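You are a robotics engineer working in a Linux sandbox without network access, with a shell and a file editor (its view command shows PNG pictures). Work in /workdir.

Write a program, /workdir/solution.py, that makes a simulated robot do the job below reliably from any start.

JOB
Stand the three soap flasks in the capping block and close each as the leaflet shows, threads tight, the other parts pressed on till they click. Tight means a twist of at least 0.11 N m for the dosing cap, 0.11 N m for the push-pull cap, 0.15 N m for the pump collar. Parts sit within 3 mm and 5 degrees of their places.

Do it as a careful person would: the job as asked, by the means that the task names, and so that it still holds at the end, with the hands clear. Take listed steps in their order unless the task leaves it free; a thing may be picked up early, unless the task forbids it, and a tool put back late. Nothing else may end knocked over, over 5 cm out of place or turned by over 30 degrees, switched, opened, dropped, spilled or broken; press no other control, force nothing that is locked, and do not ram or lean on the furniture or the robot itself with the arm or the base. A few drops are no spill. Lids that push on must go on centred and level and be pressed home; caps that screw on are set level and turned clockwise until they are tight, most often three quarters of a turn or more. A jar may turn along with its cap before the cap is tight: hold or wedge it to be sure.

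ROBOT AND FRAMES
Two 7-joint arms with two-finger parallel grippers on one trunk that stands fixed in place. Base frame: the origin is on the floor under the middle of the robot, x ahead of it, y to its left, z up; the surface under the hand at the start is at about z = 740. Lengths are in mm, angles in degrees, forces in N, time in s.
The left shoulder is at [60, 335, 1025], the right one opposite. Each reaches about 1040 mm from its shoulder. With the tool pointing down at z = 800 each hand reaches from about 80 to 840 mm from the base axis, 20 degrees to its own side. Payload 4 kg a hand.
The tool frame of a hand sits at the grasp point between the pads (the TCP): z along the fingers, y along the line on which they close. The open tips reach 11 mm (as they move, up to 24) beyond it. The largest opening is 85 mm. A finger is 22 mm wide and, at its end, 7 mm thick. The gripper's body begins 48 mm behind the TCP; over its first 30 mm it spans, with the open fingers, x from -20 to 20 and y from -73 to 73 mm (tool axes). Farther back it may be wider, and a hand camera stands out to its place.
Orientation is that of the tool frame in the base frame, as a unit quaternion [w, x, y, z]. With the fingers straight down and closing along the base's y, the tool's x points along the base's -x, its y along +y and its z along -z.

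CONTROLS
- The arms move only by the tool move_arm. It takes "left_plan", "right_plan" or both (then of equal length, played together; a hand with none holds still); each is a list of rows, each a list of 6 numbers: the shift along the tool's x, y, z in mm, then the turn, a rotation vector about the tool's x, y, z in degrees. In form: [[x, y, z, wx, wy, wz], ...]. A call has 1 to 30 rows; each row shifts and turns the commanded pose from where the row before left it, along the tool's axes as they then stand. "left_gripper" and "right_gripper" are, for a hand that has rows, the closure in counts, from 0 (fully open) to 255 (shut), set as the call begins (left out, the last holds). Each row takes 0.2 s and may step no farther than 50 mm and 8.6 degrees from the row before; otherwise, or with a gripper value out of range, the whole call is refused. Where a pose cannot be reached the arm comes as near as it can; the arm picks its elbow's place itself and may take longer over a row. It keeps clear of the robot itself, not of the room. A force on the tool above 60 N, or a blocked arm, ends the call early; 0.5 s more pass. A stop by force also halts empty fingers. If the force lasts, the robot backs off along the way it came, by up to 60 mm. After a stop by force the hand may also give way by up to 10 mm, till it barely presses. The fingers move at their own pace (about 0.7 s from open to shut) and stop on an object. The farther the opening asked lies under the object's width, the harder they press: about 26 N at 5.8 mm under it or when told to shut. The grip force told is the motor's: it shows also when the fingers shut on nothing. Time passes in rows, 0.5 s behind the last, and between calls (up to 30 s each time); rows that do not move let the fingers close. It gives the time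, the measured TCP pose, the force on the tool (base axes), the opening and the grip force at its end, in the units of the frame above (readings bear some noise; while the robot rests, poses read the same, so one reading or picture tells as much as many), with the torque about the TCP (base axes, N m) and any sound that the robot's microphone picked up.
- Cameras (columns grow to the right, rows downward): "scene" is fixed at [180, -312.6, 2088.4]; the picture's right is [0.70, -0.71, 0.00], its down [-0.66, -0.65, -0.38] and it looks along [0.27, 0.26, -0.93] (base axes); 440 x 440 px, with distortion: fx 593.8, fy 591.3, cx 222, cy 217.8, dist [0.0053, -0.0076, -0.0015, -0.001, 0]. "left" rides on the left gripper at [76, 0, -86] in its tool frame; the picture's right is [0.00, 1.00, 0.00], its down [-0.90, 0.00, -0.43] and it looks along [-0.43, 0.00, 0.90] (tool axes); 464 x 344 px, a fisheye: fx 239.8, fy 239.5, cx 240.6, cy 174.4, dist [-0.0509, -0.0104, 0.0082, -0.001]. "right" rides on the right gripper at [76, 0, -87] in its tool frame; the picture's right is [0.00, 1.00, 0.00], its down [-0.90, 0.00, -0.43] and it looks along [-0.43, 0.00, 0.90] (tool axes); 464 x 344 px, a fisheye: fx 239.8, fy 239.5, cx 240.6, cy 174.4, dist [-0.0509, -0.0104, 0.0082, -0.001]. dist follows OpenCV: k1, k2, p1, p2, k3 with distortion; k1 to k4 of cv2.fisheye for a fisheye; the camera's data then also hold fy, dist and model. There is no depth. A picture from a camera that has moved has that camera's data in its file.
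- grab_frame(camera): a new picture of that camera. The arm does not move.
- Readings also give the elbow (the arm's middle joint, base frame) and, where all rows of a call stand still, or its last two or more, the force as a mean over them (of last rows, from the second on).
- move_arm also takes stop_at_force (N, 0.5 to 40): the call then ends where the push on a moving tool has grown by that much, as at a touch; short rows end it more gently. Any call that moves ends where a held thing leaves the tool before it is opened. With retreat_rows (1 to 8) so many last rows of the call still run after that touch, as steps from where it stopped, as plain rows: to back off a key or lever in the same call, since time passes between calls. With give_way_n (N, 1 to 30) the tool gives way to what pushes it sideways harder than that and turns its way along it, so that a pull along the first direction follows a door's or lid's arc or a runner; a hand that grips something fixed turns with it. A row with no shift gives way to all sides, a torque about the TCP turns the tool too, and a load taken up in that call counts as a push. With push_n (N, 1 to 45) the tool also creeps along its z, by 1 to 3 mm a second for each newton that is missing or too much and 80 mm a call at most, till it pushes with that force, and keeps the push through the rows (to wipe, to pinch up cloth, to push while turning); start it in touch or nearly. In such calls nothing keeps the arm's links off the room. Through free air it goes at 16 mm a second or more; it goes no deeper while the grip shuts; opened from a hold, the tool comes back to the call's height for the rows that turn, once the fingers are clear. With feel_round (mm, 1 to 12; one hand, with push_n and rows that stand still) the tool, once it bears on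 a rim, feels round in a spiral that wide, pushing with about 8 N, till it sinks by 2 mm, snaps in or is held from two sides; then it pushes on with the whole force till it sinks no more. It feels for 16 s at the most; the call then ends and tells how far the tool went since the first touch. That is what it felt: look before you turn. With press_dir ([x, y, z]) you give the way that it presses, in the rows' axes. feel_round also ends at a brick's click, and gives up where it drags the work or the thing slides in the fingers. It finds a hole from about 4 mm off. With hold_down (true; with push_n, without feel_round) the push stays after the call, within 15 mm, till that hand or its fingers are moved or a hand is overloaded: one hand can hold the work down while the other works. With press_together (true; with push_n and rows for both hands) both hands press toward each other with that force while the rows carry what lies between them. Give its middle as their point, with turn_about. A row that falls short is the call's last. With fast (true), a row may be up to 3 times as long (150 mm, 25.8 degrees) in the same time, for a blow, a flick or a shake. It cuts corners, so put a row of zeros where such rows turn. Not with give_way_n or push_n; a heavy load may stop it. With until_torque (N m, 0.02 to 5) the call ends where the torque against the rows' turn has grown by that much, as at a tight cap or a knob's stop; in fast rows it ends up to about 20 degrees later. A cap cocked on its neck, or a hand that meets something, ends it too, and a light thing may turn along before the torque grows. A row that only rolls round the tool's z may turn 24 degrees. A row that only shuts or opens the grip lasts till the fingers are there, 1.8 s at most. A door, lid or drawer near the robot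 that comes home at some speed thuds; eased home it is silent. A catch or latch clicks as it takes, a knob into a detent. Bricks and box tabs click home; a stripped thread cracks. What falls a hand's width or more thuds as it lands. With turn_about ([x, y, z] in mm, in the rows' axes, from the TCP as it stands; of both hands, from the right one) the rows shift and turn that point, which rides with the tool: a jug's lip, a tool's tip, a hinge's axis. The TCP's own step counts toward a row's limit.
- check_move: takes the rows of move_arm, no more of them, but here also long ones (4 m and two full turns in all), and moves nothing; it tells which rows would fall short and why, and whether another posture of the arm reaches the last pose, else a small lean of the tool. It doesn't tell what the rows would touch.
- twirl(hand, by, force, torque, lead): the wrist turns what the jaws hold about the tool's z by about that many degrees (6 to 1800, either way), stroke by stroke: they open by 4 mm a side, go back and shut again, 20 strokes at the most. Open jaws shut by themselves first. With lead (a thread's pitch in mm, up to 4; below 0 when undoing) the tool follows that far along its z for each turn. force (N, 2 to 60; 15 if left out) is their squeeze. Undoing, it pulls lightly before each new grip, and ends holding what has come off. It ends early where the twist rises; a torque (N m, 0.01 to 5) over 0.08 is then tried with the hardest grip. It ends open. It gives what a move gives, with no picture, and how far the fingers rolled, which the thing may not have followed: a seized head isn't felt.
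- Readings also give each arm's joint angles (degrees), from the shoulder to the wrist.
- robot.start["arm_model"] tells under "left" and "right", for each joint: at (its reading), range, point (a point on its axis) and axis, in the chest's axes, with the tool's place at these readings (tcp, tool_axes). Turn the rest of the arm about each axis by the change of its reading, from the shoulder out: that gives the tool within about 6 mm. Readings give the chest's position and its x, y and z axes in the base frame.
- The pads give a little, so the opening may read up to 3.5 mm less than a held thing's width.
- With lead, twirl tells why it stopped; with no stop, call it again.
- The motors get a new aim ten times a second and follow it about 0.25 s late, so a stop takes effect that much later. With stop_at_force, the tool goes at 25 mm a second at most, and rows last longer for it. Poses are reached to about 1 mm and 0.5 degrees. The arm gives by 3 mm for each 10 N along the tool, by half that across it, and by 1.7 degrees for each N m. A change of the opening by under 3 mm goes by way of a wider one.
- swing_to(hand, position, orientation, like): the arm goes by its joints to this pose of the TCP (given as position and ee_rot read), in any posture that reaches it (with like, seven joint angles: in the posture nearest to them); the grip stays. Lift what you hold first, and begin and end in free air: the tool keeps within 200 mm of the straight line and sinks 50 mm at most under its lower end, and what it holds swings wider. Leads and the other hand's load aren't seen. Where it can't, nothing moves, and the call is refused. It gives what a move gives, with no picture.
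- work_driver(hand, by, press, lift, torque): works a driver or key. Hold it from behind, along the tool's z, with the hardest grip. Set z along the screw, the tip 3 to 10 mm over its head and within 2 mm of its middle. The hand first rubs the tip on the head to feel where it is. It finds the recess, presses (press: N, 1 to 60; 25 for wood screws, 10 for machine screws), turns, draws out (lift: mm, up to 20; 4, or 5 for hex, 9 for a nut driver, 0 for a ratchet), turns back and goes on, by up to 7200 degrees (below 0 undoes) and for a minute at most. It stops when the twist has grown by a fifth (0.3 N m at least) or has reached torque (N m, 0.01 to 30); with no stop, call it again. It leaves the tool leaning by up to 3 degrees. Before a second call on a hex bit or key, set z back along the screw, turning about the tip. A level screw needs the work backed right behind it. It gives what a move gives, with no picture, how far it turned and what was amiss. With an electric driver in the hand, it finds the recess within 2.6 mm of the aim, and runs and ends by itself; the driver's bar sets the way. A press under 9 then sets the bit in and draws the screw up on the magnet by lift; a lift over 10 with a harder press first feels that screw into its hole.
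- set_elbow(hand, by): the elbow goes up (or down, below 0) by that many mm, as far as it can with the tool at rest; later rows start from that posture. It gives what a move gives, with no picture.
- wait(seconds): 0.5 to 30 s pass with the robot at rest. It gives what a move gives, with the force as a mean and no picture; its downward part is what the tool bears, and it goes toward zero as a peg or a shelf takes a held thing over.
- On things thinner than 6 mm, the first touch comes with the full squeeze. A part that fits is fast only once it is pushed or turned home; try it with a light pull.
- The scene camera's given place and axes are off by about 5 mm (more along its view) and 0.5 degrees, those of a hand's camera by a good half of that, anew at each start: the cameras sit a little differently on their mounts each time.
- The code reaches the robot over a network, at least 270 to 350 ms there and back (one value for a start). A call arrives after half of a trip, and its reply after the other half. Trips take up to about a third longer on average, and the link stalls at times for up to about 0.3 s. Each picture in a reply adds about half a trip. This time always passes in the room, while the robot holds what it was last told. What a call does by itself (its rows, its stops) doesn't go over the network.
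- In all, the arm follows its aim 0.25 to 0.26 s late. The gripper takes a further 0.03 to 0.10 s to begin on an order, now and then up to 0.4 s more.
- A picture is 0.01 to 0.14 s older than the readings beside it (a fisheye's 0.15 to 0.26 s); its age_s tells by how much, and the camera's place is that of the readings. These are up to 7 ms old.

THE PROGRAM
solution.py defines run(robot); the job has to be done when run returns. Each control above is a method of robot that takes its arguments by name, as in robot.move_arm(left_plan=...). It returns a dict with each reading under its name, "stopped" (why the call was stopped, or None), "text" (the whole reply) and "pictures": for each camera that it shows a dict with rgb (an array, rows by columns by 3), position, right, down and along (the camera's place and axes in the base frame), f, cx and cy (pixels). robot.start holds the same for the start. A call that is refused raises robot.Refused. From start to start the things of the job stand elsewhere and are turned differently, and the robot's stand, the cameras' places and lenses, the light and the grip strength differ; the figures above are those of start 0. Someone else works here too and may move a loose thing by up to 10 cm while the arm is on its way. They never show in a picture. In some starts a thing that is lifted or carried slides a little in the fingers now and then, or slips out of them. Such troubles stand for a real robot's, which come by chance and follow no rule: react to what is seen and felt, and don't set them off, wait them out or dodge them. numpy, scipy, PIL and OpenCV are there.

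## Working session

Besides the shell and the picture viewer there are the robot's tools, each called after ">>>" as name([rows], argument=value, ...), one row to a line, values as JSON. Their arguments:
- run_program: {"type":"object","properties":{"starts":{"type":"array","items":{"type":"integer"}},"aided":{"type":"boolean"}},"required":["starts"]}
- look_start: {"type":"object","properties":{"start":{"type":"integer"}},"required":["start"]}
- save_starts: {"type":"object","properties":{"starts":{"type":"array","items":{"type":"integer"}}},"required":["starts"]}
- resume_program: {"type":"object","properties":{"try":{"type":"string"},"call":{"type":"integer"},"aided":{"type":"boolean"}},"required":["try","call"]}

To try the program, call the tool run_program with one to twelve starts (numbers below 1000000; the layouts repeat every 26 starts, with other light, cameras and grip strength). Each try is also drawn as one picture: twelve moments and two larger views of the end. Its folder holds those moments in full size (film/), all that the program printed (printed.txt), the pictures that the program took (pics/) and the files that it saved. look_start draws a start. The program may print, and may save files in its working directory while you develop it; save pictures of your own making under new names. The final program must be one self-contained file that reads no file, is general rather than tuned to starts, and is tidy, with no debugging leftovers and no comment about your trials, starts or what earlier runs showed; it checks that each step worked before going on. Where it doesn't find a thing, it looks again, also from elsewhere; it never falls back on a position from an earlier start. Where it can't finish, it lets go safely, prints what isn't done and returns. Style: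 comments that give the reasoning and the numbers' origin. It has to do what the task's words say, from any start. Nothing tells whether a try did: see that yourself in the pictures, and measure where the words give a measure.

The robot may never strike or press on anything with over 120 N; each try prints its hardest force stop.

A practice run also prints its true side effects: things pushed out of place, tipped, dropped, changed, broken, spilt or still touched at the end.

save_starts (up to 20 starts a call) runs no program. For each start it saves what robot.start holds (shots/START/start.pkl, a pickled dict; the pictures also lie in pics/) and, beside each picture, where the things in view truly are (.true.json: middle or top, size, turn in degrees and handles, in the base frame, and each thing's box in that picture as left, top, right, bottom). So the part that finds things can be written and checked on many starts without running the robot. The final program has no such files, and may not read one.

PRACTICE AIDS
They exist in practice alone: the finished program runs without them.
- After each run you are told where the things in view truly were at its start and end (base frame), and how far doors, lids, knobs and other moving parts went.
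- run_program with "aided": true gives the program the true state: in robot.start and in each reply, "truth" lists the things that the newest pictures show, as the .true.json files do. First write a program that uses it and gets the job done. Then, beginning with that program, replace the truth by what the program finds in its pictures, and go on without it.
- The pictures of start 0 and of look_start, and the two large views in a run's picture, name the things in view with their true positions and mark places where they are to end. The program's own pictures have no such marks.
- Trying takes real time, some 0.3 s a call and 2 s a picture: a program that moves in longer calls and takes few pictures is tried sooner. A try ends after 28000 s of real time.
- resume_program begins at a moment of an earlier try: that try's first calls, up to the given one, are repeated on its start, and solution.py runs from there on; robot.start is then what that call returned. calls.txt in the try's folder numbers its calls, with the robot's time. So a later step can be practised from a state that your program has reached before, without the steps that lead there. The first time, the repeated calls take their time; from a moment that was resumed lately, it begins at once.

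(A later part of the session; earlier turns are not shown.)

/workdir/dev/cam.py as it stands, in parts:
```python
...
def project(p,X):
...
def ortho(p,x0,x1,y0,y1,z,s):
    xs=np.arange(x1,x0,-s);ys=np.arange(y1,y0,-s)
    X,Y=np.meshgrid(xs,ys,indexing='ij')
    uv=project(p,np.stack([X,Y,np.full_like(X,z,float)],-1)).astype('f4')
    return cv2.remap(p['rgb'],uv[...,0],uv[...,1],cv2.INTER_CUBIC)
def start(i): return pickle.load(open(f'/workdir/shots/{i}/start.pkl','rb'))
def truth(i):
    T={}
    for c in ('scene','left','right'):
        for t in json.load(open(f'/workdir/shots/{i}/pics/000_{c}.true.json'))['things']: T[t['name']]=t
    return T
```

```bash
cd /workdir; cat > dev/base.py <<'E'
import numpy as np, cv2, pickle, time
from scipy.spatial.transform import Rotation as Rot
from scipy.optimize import least_squares
def qR(q): return Rot.from_quat([q[1],q[2],q[3],q[0]]).as_matrix()
def Rq(R):
    x,y,z,w=Rot.from_matrix(R).as_quat(); return [float(w),float(x),float(y),float(z)]
DOWN=np.diag([-1.,1,-1])
def rv(w): return cv2.Rodrigues(np.radians(np.array(w,float)))[0]
def rz(a): return rv([0,0,a])
def ry(a): return rv([0,a,0])
def rx(a): return rv([a,0,0])
def vr(R): return Rot.from_matrix(R).as_rotvec(degrees=True)
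def tool(yaw,pitch=0): return rz(yaw)@ry(-pitch)@DOWN
def wrap(a): return (np.asarray(a)+180)%360-180
def zyz(R):
    a=np.degrees([np.arctan2(R[1,2],R[0,2]),np.arccos(np.clip(R[2,2],-1,1)),np.arctan2(R[2,1],-R[2,0])])
    return [a,wrap(a*[1,-1,1]+[180,0,180])]
class Kin:
    def __init__(s,start,h):
        m=start['arm_model'][h]; s.at=np.array(m['at']); s.rng=np.array(m['range'])
        c=np.array(start['chest position']); s.sg=1 if h=='left' else -1
        s.pt=np.array(m['point'])+c; s.ax=np.array(m['axis']); s.ax/=np.linalg.norm(s.ax,axis=1)[:,None]
        s.tcp=np.array(m['tcp'])+c; s.R=np.array(m['tool_axes']).T
        s.S=np.r_[s.pt[0][:2],s.pt[1][2]]
    def fk(s,q):
        R=np.eye(3);t=np.zeros(3);P=[];A=[]
        for i in range(7):
            P.append(R@s.pt[i]+t);A.append(R@s.ax[i])
            Q=rv(s.ax[i]*(q[i]-s.at[i]))
            t=t+R@(s.pt[i]-Q@s.pt[i]);R=R@Q
        return R@s.tcp+t,R@s.R,np.array(P),np.array(A)
    def refine(s,q,p,R):
        for _ in range(5):
            a,Q,P,A=s.fk(q)
            J=np.vstack([np.cross(A,a-P).T,300*A.T])
            e=np.r_[p-a,300*np.radians(vr(R@Q.T))]
            q=q+np.degrees(J.T@np.linalg.solve(J@J.T+4*np.eye(6),e))
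        return q,np.linalg.norm(e)
    def postures(s,p,R,swivels):
        L1,L2,L3=420.8,314.4,309.7
        d=p-L3*R[:,2]-s.S;D=np.linalg.norm(d);u=d/D
        if D>L1+L2-6: return []
        q4=np.degrees(np.arccos((D*D-L1*L1-L2*L2)/(2*L1*L2)));be=np.arccos((D*D+L1*L1-L2*L2)/(2*D*L1))
        up=np.array([0,0,1.])-u[2]*u;up/=np.linalg.norm(up);side=-s.sg*np.cross(up,u)
        out=[]
        for ph in swivels:
            n=np.cos(np.radians(ph))*up+np.sin(np.radians(ph))*side
            a=np.cos(be)*u+np.sin(be)*n;y=np.cross(n,u)
            Rs=np.c_[np.cross(y,a),y,a]
            for A in zyz(Rs):
                for W in zyz((Rs@ry(q4)).T@R@rz(180)):
                    q=np.array([-s.sg*A[0],A[1],s.sg*A[2],q4,s.sg*W[0],W[1],s.sg*W[2]])
                    if np.all(q>s.rng[:,0]+4) and np.all(q<s.rng[:,1]-4): out.append((ph,q))
        return out
    def best(s,p,R,q0):
        c=[(abs(ph-10)+0.1*np.abs(q-q0)[:6].sum()+100*(abs(q[4])>100)+100*(abs(q[2])>110),q) for ph,q in s.postures(p,R,range(-10,50,10)) if s.sg>0 or s.fk(q)[2][3][1]>-410]
        if not c: return None
        return s.refine(min(c,key=lambda c:c[0])[1],p,R)[0]
class B:
    def __init__(s,robot):
        s.r=robot; s.last=robot.start; s.n=0; s.log=[]; s.mv=[]
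        s.cmd={h:s.pose(h) for h in('left','right')}
        s.kin={h:Kin(robot.start,h) for h in('left','right')}
        for c,p in robot.start.get('pictures',{}).items(): s.log.append(('start',c,p,{k:v for k,v in s.last.items() if k not in('pictures',)},robot.start.get('truth')))
    def pose(s,h): return np.array(s.last[h+'_position']),qR(s.last[h+'_ee_rot'])
    def rows(s,h,p1,R1,step=40,ang=8):
        p0,R0=s.cmd[h]
        p1=np.array(p1,float)
        w=vr(R0.T@R1)
        n=int(max(1,np.ceil(np.linalg.norm(p1-p0)/step),np.ceil(np.linalg.norm(w)/ang)))
        out=[];R=R0
        for i in range(n):
            out.append([float(v) for v in (*(R.T@(p1-p0)/n),*(w/n))])
            R=R@rv(w/n)
        return out
    def move(s,h,rows,grip=None,**kw):
        for i in range(0,len(rows),30):
            a={h+'_plan':rows[i:i+30]}
            if grip is not None: a[h+'_gripper']=int(grip)
            s.last=s.r.move_arm(**a,**kw)
            p,R=s.cmd[h]
            for r in rows[i:i+30]: p,R=p+R@np.array(r[:3]),R@rv(r[3:])
            s.cmd[h]=p,R
            if s.last['stopped']:
                print('STOP',s.last['stopped']); s.cmd[h]=s.pose(h); break
            if 'push_n' in kw: s.cmd[h]=s.pose(h)
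        return s.last
    def rep(s,tag,h):
        r=s.last;q,Q=s.pose(h);p,R=s.cmd[h]
        extra=[l for l in r['text'].split('\n') if not l.startswith(('t:','left_','right_','chest')) and 'joints allow' not in l]
        print(tag,h[0],np.round(q,1),'e',np.round(q-p,1),np.round(vr(Q@R.T),1),'F',r[h+'_contact_force'],'T',r[h+'_wrist_torque'],'w',r[h+'_gripper_width'],r[h+'_gripper_force'],'t',r['t'],*extra)
    def go(s,h,p,R=None,grip=None,step=40,still=0,**kw):
        if R is None: R=s.cmd[h][1]
        r=s.move(h,s.rows(h,p,R,step)+[[0]*6]*still,grip,**kw)
        s.rep('go',h)
        return r
    def swing(s,h,p,R):
        q0=np.array(s.last[h+'_joint angles']);p=np.array(p,float)
        q=s.kin[h].best(p,R,q0)
        if q is None: print('no ik',p); return False
        try: s.last=s.r.swing_to(hand=h,position=[float(v) for v in p],orientation=Rq(R),like=[float(v) for v in q])
        except s.r.Refused as e: print('refused',p,e); return False
        s.cmd[h]=p,R
        s.rep('swing',h)
        dq=np.array(s.last[h+'_joint angles'])-q
        if np.abs(dq).max()>3: print('   posture differs',np.round(q),np.round(dq))
        return True
    def snap(s,cam,name):
        r=s.r.grab_frame(camera=cam)
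        p=r['pictures'][cam]
        s.log.append((name,cam,p,{k:v for k,v in s.last.items() if k not in('pictures',)},r.get('truth')))
        s.truth=r.get('truth')
        return p
    def look(b,h,name,target,yaw,pitch,dist,off=-15,zs=960):
        R=tool(yaw,pitch);a=np.radians(25.5+off)
        p=np.array(target)-dist*(R@np.array([-np.sin(a),0,np.cos(a)]))-R@np.array([76,0,-86])
        q=b.cmd[h][0]
        if q[2]<zs-1: b.go(h,[q[0],q[1],zs])
        if not b.swing(h,[p[0],p[1],max(zs,p[2])],R): return
        if p[2]<zs: b.go(h,p,R,still=2)
        b.snap(h,name)
    def done(s): pickle.dump(s.log,open('log.pkl','wb'))
E
cat dev/base.py > solution.py; cat >> solution.py <<'E'
def run(robot):
    b=B(robot)
    T={t['name']:t for t in robot.start['truth']}
    b.swing('left',[350,420,1080],tool(20))
    h='right'
    for i,(y,p) in enumerate([(-20,0),(-90,0),(-180,-10),(-270,0),(-20,25),(-180,-25),(-90,25)]):
        b.look(h,f'block{i}',[635,40,780],y,p,230,-15 if y!=-180 else 0)
    for n in ['pouring insert','push-pull cap','dust cover','pump head','pump collar','dosing cap','push-pull nozzle','pump body']:
        c=np.array(T[n]['centre']); k=n.replace(' ','_')
        if n=='pump body': c=c+[0,0,40]
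        for j,(y,p,d) in enumerate([(-30,0,140),(-30,40,130),(-170,0,140),(-100,0,140)]):
            if n in('pump collar',) and y==-100: continue
            b.look(h,f'{k}{j}',c,y,p,d+(40 if n=='push-pull nozzle' else 0),-15)
    b.done()
E
```

```text
(no output)
```

>>> run_program(starts=[7], aided=true)

```text
start 7: the program ran to its end; ended at 255 s after 104 calls; force stops 0; side effects: none; picture: runs/007_start7/film.png
truly, at the start (base frame, mm): laundry soap flask middle [670.0, 291.0, 800.0], turned -74.0 degrees; dish soap flask middle [518.0, 162.0, 800.0], turned 177.0 degrees; hand soap flask middle [674.0, 401.0, 800.0], turned 179.0 degrees; pump body middle [751.0, -359.0, 811.0], turned -90.0 degrees; pouring insert middle [702.0, -286.0, 763.0], turned 34.0 degrees; dosing cap middle [837.0, -266.0, 760.0], turned 93.0 degrees; push-pull cap middle [529.0, 47.0, 758.0], turned -120.0 degrees; push-pull nozzle middle [481.0, -322.0, 749.0], turned -137.0 degrees; dust cover middle [849.0, -332.0, 754.0], turned 27.0 degrees; pump collar middle [769.0, -103.0, 749.0], turned -167.0 degrees; pump head middle [513.0, -251.0, 752.0], turned 27.0 degrees; closure board middle [683.0, -297.0, 789.0], turned -90.0 degrees
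truly, at the end (base frame, mm): laundry soap flask middle [670.0, 291.0, 800.0], turned -74.0 degrees; dish soap flask middle [518.0, 162.0, 800.0], turned 177.0 degrees; hand soap flask middle [674.0, 401.0, 800.0], turned 179.0 degrees; pump body middle [751.0, -359.0, 811.0], turned -90.0 degrees; pouring insert middle [702.0, -286.0, 763.0], turned 35.0 degrees; dosing cap middle [837.0, -266.0, 760.0], turned 93.0 degrees; push-pull cap middle [529.0, 47.0, 758.0], turned -120.0 degrees; push-pull nozzle middle [481.0, -322.0, 749.0], turned -137.0 degrees; dust cover middle [849.0, -332.0, 754.0], turned 27.0 degrees; pump collar middle [769.0, -103.0, 749.0], turned -167.0 degrees; pump head middle [513.0, -251.0, 752.0], turned 27.0 degrees; closure board middle [683.0, -297.0, 789.0], turned -90.0 degrees
go r [ 519.2 -343.4  839.8] e [ 0.8  0.2 -0.2] [-0.2  0.1 -0. ] F [0.3, 0.0, 1.0] T [0.02, 0.02, 0.0] w 85.3 0.0 t 199.6
go r [ 517.7 -343.3  960.6] e [-0.7  0.3  0.6] [-0.2  0.1  0.1] F [-0.1, -0.2, -0.3] T [0.0, 0.0, -0.02] w 85.3 0.0 t 201.9
swing r [ 466.  -312.6  960.2] e [0.3 0.6 0.2] [-0.2 -0.2 -0. ] F [-1.1, -0.1, 0.3] T [0.01, 0.02, -0.03] w 85.3 0.1 t 207.4
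go r [ 466.3 -313.7  840.2] e [ 0.6 -0.5  0.1] [ 0.  -0.3  0.2] F [-0.9, 0.2, 0.1] T [-0.02, -0.03, 0.02] w 85.3 0.2 t 209.9
go r [ 465.6 -312.2  960.5] e [-0.1  1.   0.5] [ 0.  -0.1  0. ] F [0.3, 0.5, -0.3] T [0.0, 0.02, -0.02] w 85.3 0.1 t 212.7
swing r [ 438.9 -329.2  960.1] e [0.4 0.3 0.1] [ 0.  -0.2 -0. ] F [0.0, 0.4, -0.1] T [-0.01, 0.01, 0.0] w 85.3 0.1 t 217.4
   posture differs [ 24.  16.  31. 107.  -9.  60.  20.] [ 2.  0.  3.  0. -1. -0.  1.]
go r [ 438.7 -328.9  839.3] e [ 0.2  0.6 -0.7] [0.  0.  0.1] F [0.0, 0.6, 0.4] T [0.0, 0.01, -0.01] w 85.3 0.0 t 219.4
go r [ 438.3 -329.2  959.2] e [-0.2  0.3 -0.8] [ 0.  -0.1  0.1] F [-0.8, -0.4, -0.7] T [0.0, -0.01, 0.02] w 85.3 0.1 t 221.6
swing r [ 473.6 -364.5  959.5] e [ 0.1  0.  -0.5] [-0.1  0.2 -0.1] F [-0.1, 0.1, -0.3] T [-0.04, -0.02, 0.01] w 85.3 0.0 t 226.3
go r [ 473.4 -364.4  840.5] e [-0.1  0.1  0.5] [-0.2  0.  -0.1] F [0.1, -0.7, 0.4] T [-0.01, 0.04, 0.04] w 85.3 0.0 t 228.4
go r [ 472.1 -364.   960.1] e [-1.4  0.5  0.1] [-0.2  0.  -0.1] F [0.3, -0.2, 0.2] T [0.01, -0.02, 0.01] w 85.3 0.0 t 230.8
no ik [ 794.72304745 -384.24351322  960.        ]
swing r [ 762.6 -365.8  959.8] e [ 0.2 -0.2 -0.2] [ 0.1 -0.1 -0.1] F [0.0, -0.2, 0.6] T [-0.04, 0.0, 0.02] w 85.3 0.1 t 234.4
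go r [ 761.7 -366.4  917.2] e [-0.7 -0.8  0.5] [ 0.1 -0.1 -0.1] F [-0.3, 0.0, -0.2] T [0.01, 0.01, 0.0] w 85.3 0.2 t 236.0
go r [ 761.6 -366.2  960.1] e [-0.8 -0.6  0.1] [ 0.1 -0.1 -0.1] F [-0.6, 0.3, -0.2] T [-0.01, -0.01, -0.03] w 85.3 0.1 t 237.8
swing r [ 701.2 -368.3  960.5] e [-0.1 -0.5  0.5] [0.  0.  0.2] F [0.5, -0.1, 0.3] T [-0.04, -0.01, -0.01] w 85.3 0.1 t 244.2
go r [ 701.  -368.5  902.8] e [-0.3 -0.7  0.1] [-0.   0.1  0.3] F [0.8, 0.7, -0.7] T [0.0, 0.01, 0.03] w 85.3 0.0 t 245.8
go r [ 702.1 -367.5  959.7] e [ 0.8  0.3 -0.3] [-0.1  0.1  0.3] F [-0.2, 0.2, -0.7] T [-0.02, -0.03, 0.03] w 85.3 0.1 t 248.4
swing r [ 742.3 -408.8  959.8] e [ 0.1 -0.1 -0.2] [-0.1 -0.1  0.1] F [-0.8, -0.4, 0.1] T [0.01, 0.0, -0.02] w 85.3 0.1 t 253.0
go r [ 741.9 -408.8  901.8] e [-0.3 -0.1 -0.9] [-0.1 -0.1  0.2] F [-0.9, 0.3, 0.4] T [0.06, -0.02, -0.03] w 85.3 0.0 t 254.7
```

```bash
cd /workdir; grep -v '^go' $(ls -d runs/*|tail -1)/printed.txt | cut -c1-400 | sed 's/F \[.*w [0-9.]*//'
```

```text
swing l [ 349.8  419.9 1079.9] e [-0.2 -0.1 -0.1] [-0.1 -0.   0. ]  0.0 t 16.0
   posture differs [-118.  -12.  -84.   99.  -12.   82. -165.] [-1. -3.  2.  0. -3.  1.  4.]
no ik [667.03020211  28.34195983 960.        ]
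swing r [635.8   5.7 960.2] e [ 0.8 -0.2  0.2] [0.2 0.  0.2]  0.0 t 21.4
swing r [636.3  40.2 959.7] e [-0.3  0.2 -0.3] [-0.2  0.  -0.1]  0.1 t 30.3
no ik [635.          74.08582914 960.        ]
swing r [608.9  49.6 959.8] e [ 0.5 -0.1 -0.2] [-0.  -0.1 -0.2]  0.0 t 42.1
swing r [604.4  40.  960.3] e [-0.1  0.   0.3] [0.  0.  0.4]  0.0 t 54.0
no ik [635.          68.33711749 960.        ]
swing r [ 745.6 -310.8  959.7] e [-0.1  0.4 -0.3] [-0.1 -0.2 -0.1]  0.0 t 68.3
   posture differs [  3.  63.  11.  16. -10. 101. 150.] [-1. -0. -5.  1.  5. -1. -1.]
swing r [ 713.2 -292.4  959.8] e [-0.2  0.2 -0.2] [ 0.   0.  -0.2]  0.1 t 78.6
swing r [ 652.  -295.   959.9] e [-0.3 -0.2 -0.1] [-0.1  0.1 -0.1]  0.1 t 88.7
swing r [ 693.6 -336.2  959.4] e [ 0.4 -0.5 -0.6] [0.  0.  0.1]  0.1 t 97.8
   posture differs [ 4. 50. 12. 46. -9. 85. 85.] [-1. -0. -3. -0.  2. -0. -1.]
swing r [572.8  21.5 959.8] e [ 0.1 -0.3 -0.2] [-0.1 -0.1 -0. ]  0.1 t 104.9
swing r [540.8  40.  960.1] e [ 0.4 -0.4  0.1] [0.1 0.3 0.1]  0.1 t 112.4
swing r [479.   37.8 959.7] e [-0.3 -0.4 -0.3] [ 0.1 -0.3  0.2]  0.0 t 123.1
swing r [520.4  -3.3 960. ] e [ 0.2 -0.6  0. ] [-0.1 -0.1  0.2]  0.1 t 132.2
no ik [ 892.72304745 -357.24351322  960.        ]
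swing r [ 860.5 -338.6  959.3] e [ 0.1 -0.  -0.7] [0.3 0.1 0. ]  0.2 t 141.5
no ik [ 799.27998494 -340.76698014  960.        ]
no ik [ 840.23301986 -381.72001506  960.        ]
swing r [ 556.6 -276.4  961. ] e [-0.1 -0.2  1. ] [ 0.2 -0.3 -0.1]  0.1 t 148.2
   posture differs [ 17.  30.  18.  83. -10.  68. 152.] [-2. -0. -3.  0.  2. -0. -1.]
swing r [ 524.4 -257.   959.9] e [-0.   0.6 -0.1] [-0.2  0.1 -0.3]  0.0 t 157.1
swing r [ 464.1 -260.3  960. ] e [ 0.8 -0.5  0. ] [ 0.1 -0.1 -0. ]  0.1 t 166.5
swing r [ 504.4 -300.7  960. ] e [0.2 0.  0. ] [-0.1  0.1  0.2]  0.2 t 175.5
   posture differs [ 19.  24.  22.  94. -10.  64.  86.] [-2. -0. -3. -0.  1. -0. -1.]
no ik [ 812.72304745 -128.24351322  960.        ]
swing r [ 780.8 -109.6  960.7] e [ 0.4 -0.   0.7] [ 0.1  0.  -0.1]  0.1 t 183.5
no ik [ 719.27998494 -111.76698014  960.        ]
no ik [ 880.72304745 -291.24351322  960.        ]
swing r [ 848.3 -272.4  960.1] e [-0.1  0.2  0.1] [0.1 0.  0. ]  0.0 t 190.4
no ik [ 787.27998494 -274.76698014  960.        ]
no ik [ 828.23301986 -315.72001506  960.        ]
swing r [ 518.4 -343.2  960.1] e [-0.   0.4  0.1] [-0.2  0.1 -0. ]  0.0 t 197.5
   posture differs [ 12.  25.  21.  92. -10.  65. 161.] [-2. -0. -3. -0.  2. -0. -2.]
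swing r [ 466.  -312.6  960.2] e [0.3 0.6 0.2] [-0.2 -0.2 -0. ]  0.1 t 207.4
swing r [ 438.9 -329.2  960.1] e [0.4 0.3 0.1] [ 0.  -0.2 -0. ]  0.1 t 217.4
   posture differs [ 24.  16.  31. 107.  -9.  60.  20.] [ 2.  0.  3.  0. -1. -0.  1.]
swing r [ 473.6 -364.5  959.5] e [ 0.1  0.  -0.5] [-0.1  0.2 -0.1]  0.0 t 226.3
no ik [ 794.72304745 -384.24351322  960.        ]
swing r [ 762.6 -365.8  959.8] e [ 0.2 -0.2 -0.2] [ 0.1 -0.1 -0.1]  0.1 t 234.4
swing r [ 701.2 -368.3  960.5] e [-0.1 -0.5  0.5] [0.  0.  0.2]  0.1 t 244.2
swing r [ 742.3 -408.8  959.8] e [ 0.1 -0.1 -0.2] [-0.1 -0.1  0.1]  0.1 t 253.0
```

```bash
cd /workdir; cat > dev/show.py <<'E'
import sys,pickle,cv2,numpy as np,fnmatch
sys.path.insert(0,'/workdir/dev')
from cam import *
def grid(ims,n):
    h=max(i.shape[0] for i in ims);w=max(i.shape[1] for i in ims)
    ims=[np.pad(i,((0,h-i.shape[0]),(0,w-i.shape[1]),(0,0))) for i in ims]
    while len(ims)%n: ims.append(ims[0]*0)
    return np.vstack([np.hstack(ims[i:i+n]) for i in range(0,len(ims),n)])
def save(ims,n,f='a'): cv2.imwrite(f'/workdir/dev/{f}.png',grid(ims,n)[...,::-1])
def virtual(p,c,half,s):
    "pinhole view toward c, upright, s mm per px at c"
    c=np.array(c,float);d=c-p['position'];d/=np.linalg.norm(d)
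    r=np.cross(d,[0,0,1.]);r/=np.linalg.norm(r);dn=np.cross(d,r)
    g=np.arange(-half,half+1e-6,s);U,V=np.meshgrid(g,g)
    uv=project(p,c+U[...,None]*r+V[...,None]*dn).astype('f4')
    return cv2.remap(p['rgb'],uv[...,0],uv[...,1],cv2.INTER_CUBIC)
def label(im,t):
    im=np.ascontiguousarray(im);cv2.putText(im,str(t),(3,14),0,0.45,(255,255,0),1);return im
E
python3 - <<'E'
import sys; sys.path.insert(0,'/workdir/dev')
from show import *
L=pickle.load(open('/workdir/runs/007_start7/log.pkl','rb'))
T=truth(7)
ims=[]
for n,c,p,r,t in L:
    k=n[:-1].replace('_',' ')
    if k in T:
        cc=np.array(T[k]['centre'])+([0,0,40] if k=='pump body' else 0)
        ims.append(label(virtual(p,cc,30,0.25),n))
save(ims,6)
save([label(ortho(p,600,770,-150,190,775,0.5),n) for n,c,p,r,t in L if n.startswith('block')],2,'b')
E
```

```text
(no output)
```

View /workdir/dev/a.png

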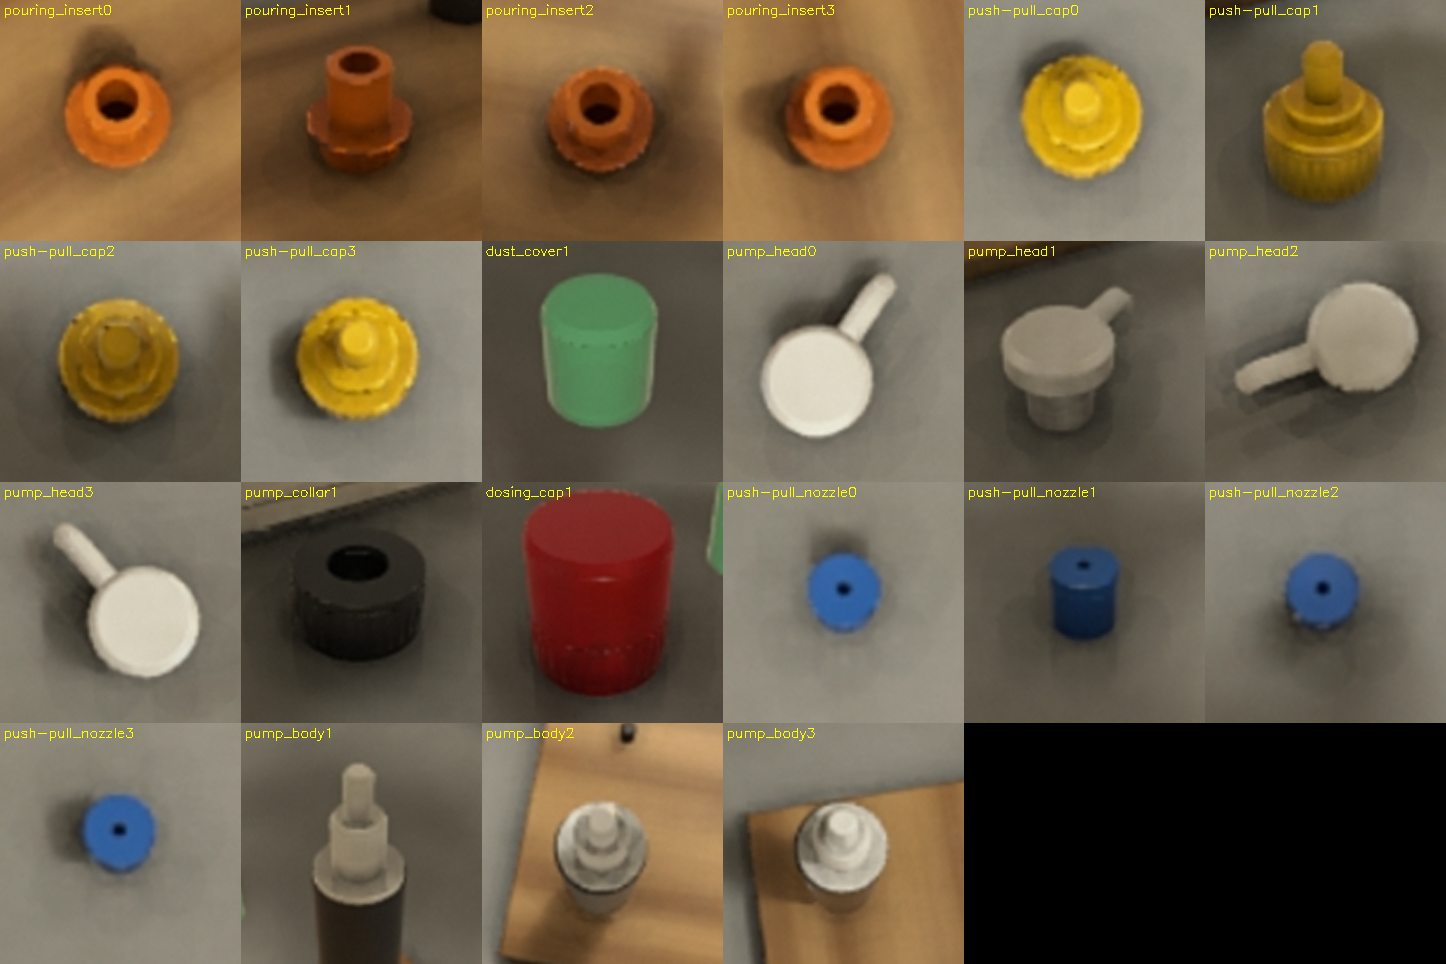

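View /workdir/dev/b.png

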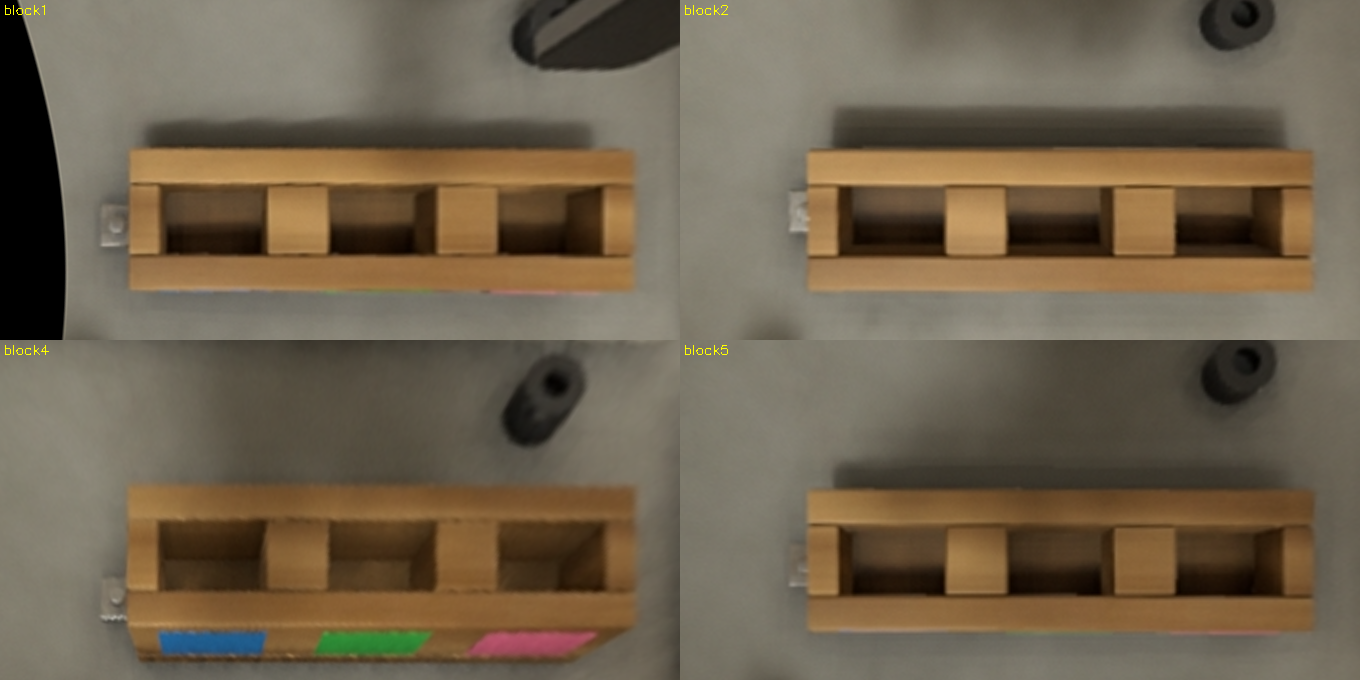

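```bash
cd /workdir; python3 - <<'E'
import sys; sys.path.insert(0,'/workdir/dev')
from show import *
ims=[]
for i in range(26):
    s=start(i)
    best=None
    im=np.median([ortho(s['pictures'][c],540,780,-180,280,775,1.3) for c in ('scene','left','right')],0).astype('u1').copy()
    for y in (0,50,100): cv2.line(im,(int((280-y)/1.3),0),(int((280-y)/1.3),300),(255,0,0),1)
    for x in (610,660,710): cv2.line(im,(0,int((780-x)/1.3)),(400,int((780-x)/1.3)),(255,0,0),1)
    ims.append(label(im,i))
    print(i,s['arm_model']['left']['point'][0],s['arm_model']['right']['point'][0],s['chest position'],end=' | ')
save(ims,4)
E
```

```text
0 [60.0, 330.0, -128.4] [60.0, -330.0, -128.4] [-0.0, -0.0, 1024.9] | 1 [60.0, 330.0, -128.4] [60.0, -330.0, -128.4] [-0.1, -0.2, 1024.6] | 2 [60.0, 330.0, -128.4] [60.0, -330.0, -128.4] [-0.1, 0.3, 1024.7] | 3 [60.0, 330.0, -128.4] [60.0, -330.0, -128.4] [0.1, -0.0, 1024.8] | 4 [60.0, 330.0, -128.4] [60.0, -330.0, -128.4] [0.1, 0.0, 1024.8] | 5 [60.0, 330.0, -128.4] [60.0, -330.0, -128.4] [0.0, 0.1, 1024.8] | 6 [60.0, 330.0, -128.4] [60.0, -330.0, -128.4] [-0.1, 0.0, 1024.8] | 7 [60.0, 330.0, -128.4] [60.0, -330.0, -128.4] [0.1, 0.1, 1024.6] | 8 [60.0, 330.0, -128.4] [60.0, -330.0, -128.4] [0.1, 0.1, 1024.7] | 9 [60.0, 330.0, -128.4] [60.0, -330.0, -128.4] [-0.1, -0.0, 1024.6] | 10 [60.0, 330.0, -128.4] [60.0, -330.0, -128.4] [-0.1, -0.0, 1024.7] | 11 [60.0, 330.0, -128.4] [60.0, -330.0, -128.4] [-0.0, -0.1, 1024.7] | 12 [60.0, 330.0, -128.4] [60.0, -330.0, -128.4] [0.1, -0.1, 1024.7] | 13 [60.0, 330.0, -128.4] [60.0, -330.0, -128.4] [-0.1, 0.0, 1024.8] | 14 [60.0, 330.0, -128.4] [60.0, -330.0, -128.4] [0.0, -0.0, 1024.7] | 15 [60.0, 330.0, -128.4] [60.0, -330.0, -128.4] [-0.1, -0.0, 1024.9] | 16 [60.0, 330.0, -128.4] [60.0, -330.0, -128.4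] [0.1, 0.1, 1024.8] | 17 [60.0, 330.0, -128.4] [60.0, -330.0, -128.4] [-0.0, 0.0, 1024.8] | 18 [60.0, 330.0, -128.4] [60.0, -330.0, -128.4] [0.1, 0.0, 1024.9] | 19 [60.0, 330.0, -128.4] [60.0, -330.0, -128.4] [0.1, -0.0, 1024.9] | 20 [60.0, 330.0, -128.4] [60.0, -330.0, -128.4] [0.2, -0.1, 1024.9] | 21 [60.0, 330.0, -128.4] [60.0, -330.0, -128.4] [0.0, -0.3, 1024.8] | 22 [60.0, 330.0, -128.4] [60.0, -330.0, -128.4] [0.1, -0.1, 1024.7] | 23 [60.0, 330.0, -128.4] [60.0, -330.0, -128.4] [-0.1, 0.2, 1024.4] | 24 [60.0, 330.0, -128.4] [60.0, -330.0, -128.4] [-0.0, 0.2, 1024.8] | 25 [60.0, 330.0, -128.4] [60.0, -330.0, -128.4] [0.2, 0.0, 1024.8] | 
```

View /workdir/dev/a.png

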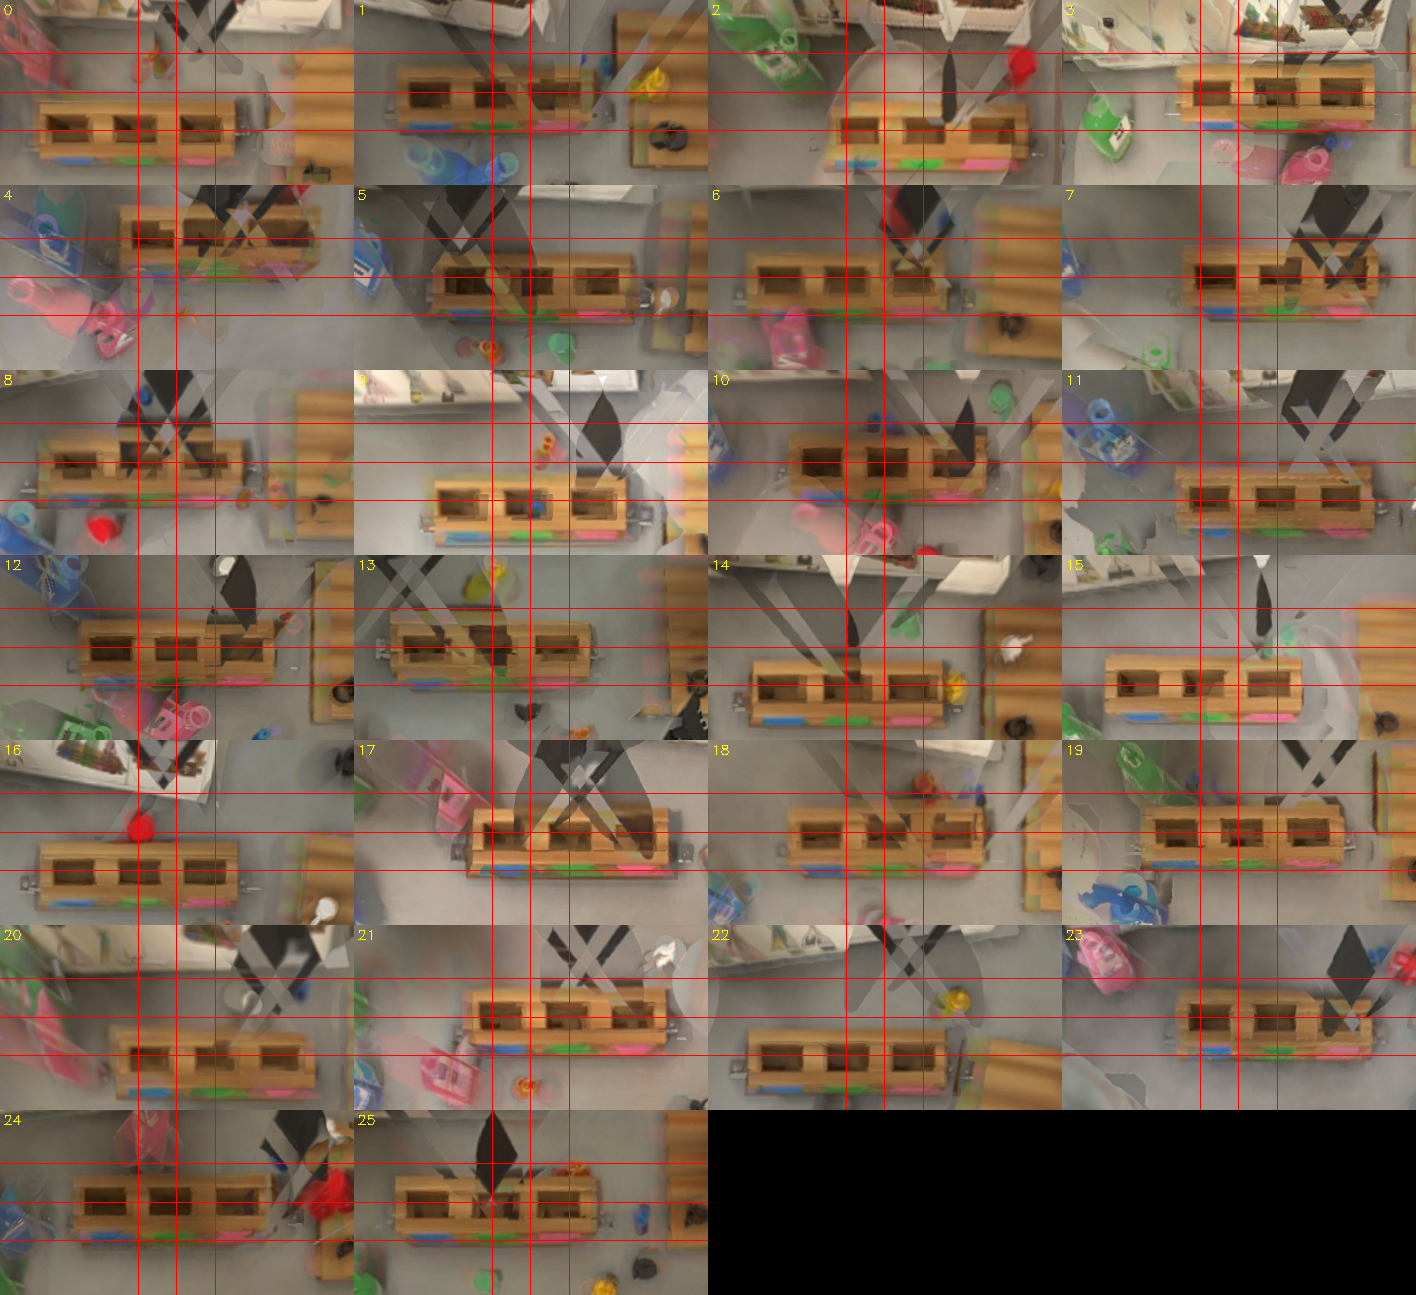

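```bash
cd /workdir; cat dev/base.py > solution.py; cat >> solution.py <<'E'
def run(robot):
    b=B(robot)
    T={t['name']:t for t in robot.start['truth']}
    b.swing('right',[520,-150,1000],tool(-180))
    # left camera looks along -y
    b.swing('left',[520,130,1090],tool(90,-64.5)@rz(180))
    b.snap('left','hand0')
    for g in (80,160,200,255):
        b.move('right',[[0]*6]*5,g); b.rep('grip%d'%g,'right'); b.snap('right','own%d'%g)
    b.swing('right',[520,-150,1000],tool(-90))
    for g in (255,200,160,80,0):
        b.move('right',[[0]*6]*5,g); b.rep('grip%d'%g,'right'); b.snap('left','hand%d'%g)
    b.swing('right',[520,-250,1000],tool(-90))
    h='left'
    b.swing('left',[450,250,1090],tool(90))
    c=np.array(T['dish soap flask']['centre'])
    for j,(y,p,d) in enumerate([(90,45,150),(20,45,150),(270,45,150),(180,0,170),(90,0,170)]):
        b.look(h,f'flask{j}',c+[0,0,30],y,p,d,-10)
    b.done()
E
```

```text
(no output)
```

>>> run_program(starts=[7], aided=true)

```text
start 7: the program ran to its end; ended at 101 s after 43 calls; force stops 0; side effects: none; picture: runs/008_start7/film.png
truly, at the start (base frame, mm): laundry soap flask middle [670.0, 291.0, 800.0], turned -74.0 degrees; dish soap flask middle [518.0, 162.0, 800.0], turned 177.0 degrees; hand soap flask middle [674.0, 401.0, 800.0], turned 179.0 degrees; pump body middle [751.0, -359.0, 811.0], turned -90.0 degrees; pouring insert middle [702.0, -286.0, 763.0], turned 34.0 degrees; dosing cap middle [837.0, -266.0, 760.0], turned 93.0 degrees; push-pull cap middle [529.0, 47.0, 758.0], turned -120.0 degrees; push-pull nozzle middle [481.0, -322.0, 749.0], turned -137.0 degrees; dust cover middle [849.0, -332.0, 754.0], turned 27.0 degrees; pump collar middle [769.0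, -103.0, 749.0], turned -167.0 degrees; pump head middle [513.0, -251.0, 752.0], turned 27.0 degrees; closure board middle [683.0, -297.0, 789.0], turned -90.0 degrees
truly, at the end (base frame, mm): laundry soap flask middle [670.0, 291.0, 800.0], turned -74.0 degrees; dish soap flask middle [518.0, 162.0, 800.0], turned 177.0 degrees; hand soap flask middle [674.0, 401.0, 800.0], turned 179.0 degrees; pump body middle [751.0, -359.0, 811.0], turned -90.0 degrees; pouring insert middle [702.0, -286.0, 763.0], turned 34.0 degrees; dosing cap middle [837.0, -266.0, 760.0], turned 93.0 degrees; push-pull cap middle [529.0, 47.0, 758.0], turned -120.0 degrees; push-pull nozzle middle [481.0, -322.0, 749.0], turned -137.0 degrees; dust cover middle [849.0, -332.0, 754.0], turned 27.0 degrees; pump collar middle [769.0, -103.0, 749.0], turned -167.0 degrees; pump head middle [513.0, -251.0, 752.0], turned 27.0 degrees; closure board middle [683.0, -297.0, 789.0], turned -90.0 degrees; closure leaflet middle [917.0, 26.0, 873.0], turned -92.0 degrees
[-0.02, 0.0, 0.0] w 18.0 0.0 t 41.3
grip160 r [ 520.1 -150.2 1000.2] e [ 0.1 -0.2  0.2] [-0.1 -0.2 -0.2] F [-0.1, 0.3, 0.1] T [0.03, -0.03, 0.0] w 31.8 0.0 t 43.8
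grip80 r [ 520.1 -150.2 1000.2] e [ 0.1 -0.2  0.2] [-0.1 -0.2 -0.2] F [0.6, -0.5, 0.3] T [-0.01, -0.01, 0.03] w 58.9 0.0 t 46.6
grip0 r [ 520.1 -150.2 1000.3] e [ 0.1 -0.2  0.3] [-0.1 -0.2 -0.2] F [-0.3, 1.2, 0.1] T [0.0, -0.03, 0.0] w 85.3 0.1 t 49.4
swing r [ 519.7 -250.6 1000.1] e [-0.3 -0.6  0.1] [ 0.  -0.2 -0.2] F [-0.3, 0.8, -0.9] T [0.04, -0.01, 0.01] w 85.0 0.0 t 51.6
swing l [ 450.1  250.3 1090.1] e [0.1 0.3 0.1] [-0.1 -0.2  0.2] F [0.1, 0.6, -0.6] T [0.01, 0.02, -0.02] w 85.1 0.1 t 59.5
   posture differs [37. 12. 33. 86. -7. 84. 86.] [-4. -0. -5.  0.  1. -0. -1.]
swing l [517.7 145.8 959.8] e [-0.3 -0.2 -0.2] [-0.1 -0.   0.1] F [0.4, -0.2, 0.4] T [-0.01, 0.01, 0.0] w 85.1 0.1 t 62.4
go l [517.5 145.9 897.2] e [-0.5 -0.1  0.4] [-0.2  0.1  0. ] F [0.5, 0.7, -0.2] T [0.01, -0.02, 0.0] w 85.1 0.1 t 64.1
go l [518.3 146.2 960.7] e [0.3 0.2 0.7] [-0.3  0.1 -0.1] F [0.5, -0.2, -0.5] T [0.06, 0.03, 0.03] w 85.1 0.1 t 65.9
swing l [502.7 156.3 960.6] e [-0.3 -0.2  0.6] [ 0.1 -0.3 -0.2] F [0.2, -0.1, 0.3] T [-0.03, -0.01, 0.0] w 85.1 0.0 t 70.0
go l [501.6 156.  897.1] e [-1.4 -0.5  0.3] [ 0.  -0.3 -0.1] F [0.4, -0.2, 0.0] T [-0.02, -0.03, 0.0] w 85.1 0.1 t 71.7
go l [501.9 156.2 960.7] e [-1.1 -0.3  0.7] [-0.  -0.1 -0.1] F [0.7, 0.1, 0.2] T [0.01, 0.01, -0.01] w 85.1 0.0 t 73.5
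swing l [518.1 177.8 959.6] e [ 0.1 -0.2 -0.4] [-0.  -0.   0.2] F [0.0, -0.1, -0.4] T [-0.01, 0.03, 0.0] w 85.1 0.0 t 83.0
go l [517.5 178.4 897.1] e [-0.5  0.4  0.3] [ 0.  -0.   0.1] F [0.7, 0.0, 0.7] T [0.0, -0.03, 0.04] w 85.1 0.1 t 84.7
go l [517.6 178.3 960.4] e [-0.4  0.3  0.4] [ 0.1 -0.1  0.1] F [0.4, 0.0, -1.0] T [0.0, 0.0, 0.01] w 85.1 0.0 t 86.4
swing l [487.1 161.3 960.2] e [-0.3 -0.7  0.2] [-0.1 -0.2 -0.2] F [0.0, -0.2, 0.0] T [-0.03, 0.0, 0.04] w 85.1 0.0 t 89.8
go l [487.9 162.4 907.5] e [ 0.5  0.4 -0.3] [-0.1 -0.2 -0.2] F [0.8, 0.0, 0.1] T [0.01, 0.02, 0.0] w 85.1 0.0 t 91.5
go l [487.5 162.7 961.1] e [0.1 0.7 1.1] [-0.1 -0.3 -0.2] F [0.1, -0.9, -0.3] T [-0.02, -0.01, -0.02] w 85.1 0.1 t 93.3
swing l [518.1 192.3 960. ] e [ 0.1 -0.3  0. ] [0. 0. 0.] F [0.0, -0.2, -0.8] T [0.02, 0.02, 0.0] w 85.1 0.0 t 99.0
   posture differs [ 29.  28.  19.  88. -10.  66.  82.] [-3. -0. -4. -0.  2. -0. -2.]
go l [517.6 193.  907.6] e [-0.4  0.4 -0.2] [0.  0.  0.1] F [0.4, -0.4, 0.0] T [0.02, 0.01, 0.01] w 85.1 0.0 t 100.7
```

```bash
cd /workdir; python3 - <<'E'
import sys,glob; sys.path.insert(0,'/workdir/dev')
from show import *
L=pickle.load(open(sorted(glob.glob('/workdir/runs/*'))[-1]+'/log.pkl','rb'))
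save([label(p['rgb'],n) for n,c,p,r,t in L[3:]],4)
E
```

```text
(no output)
```

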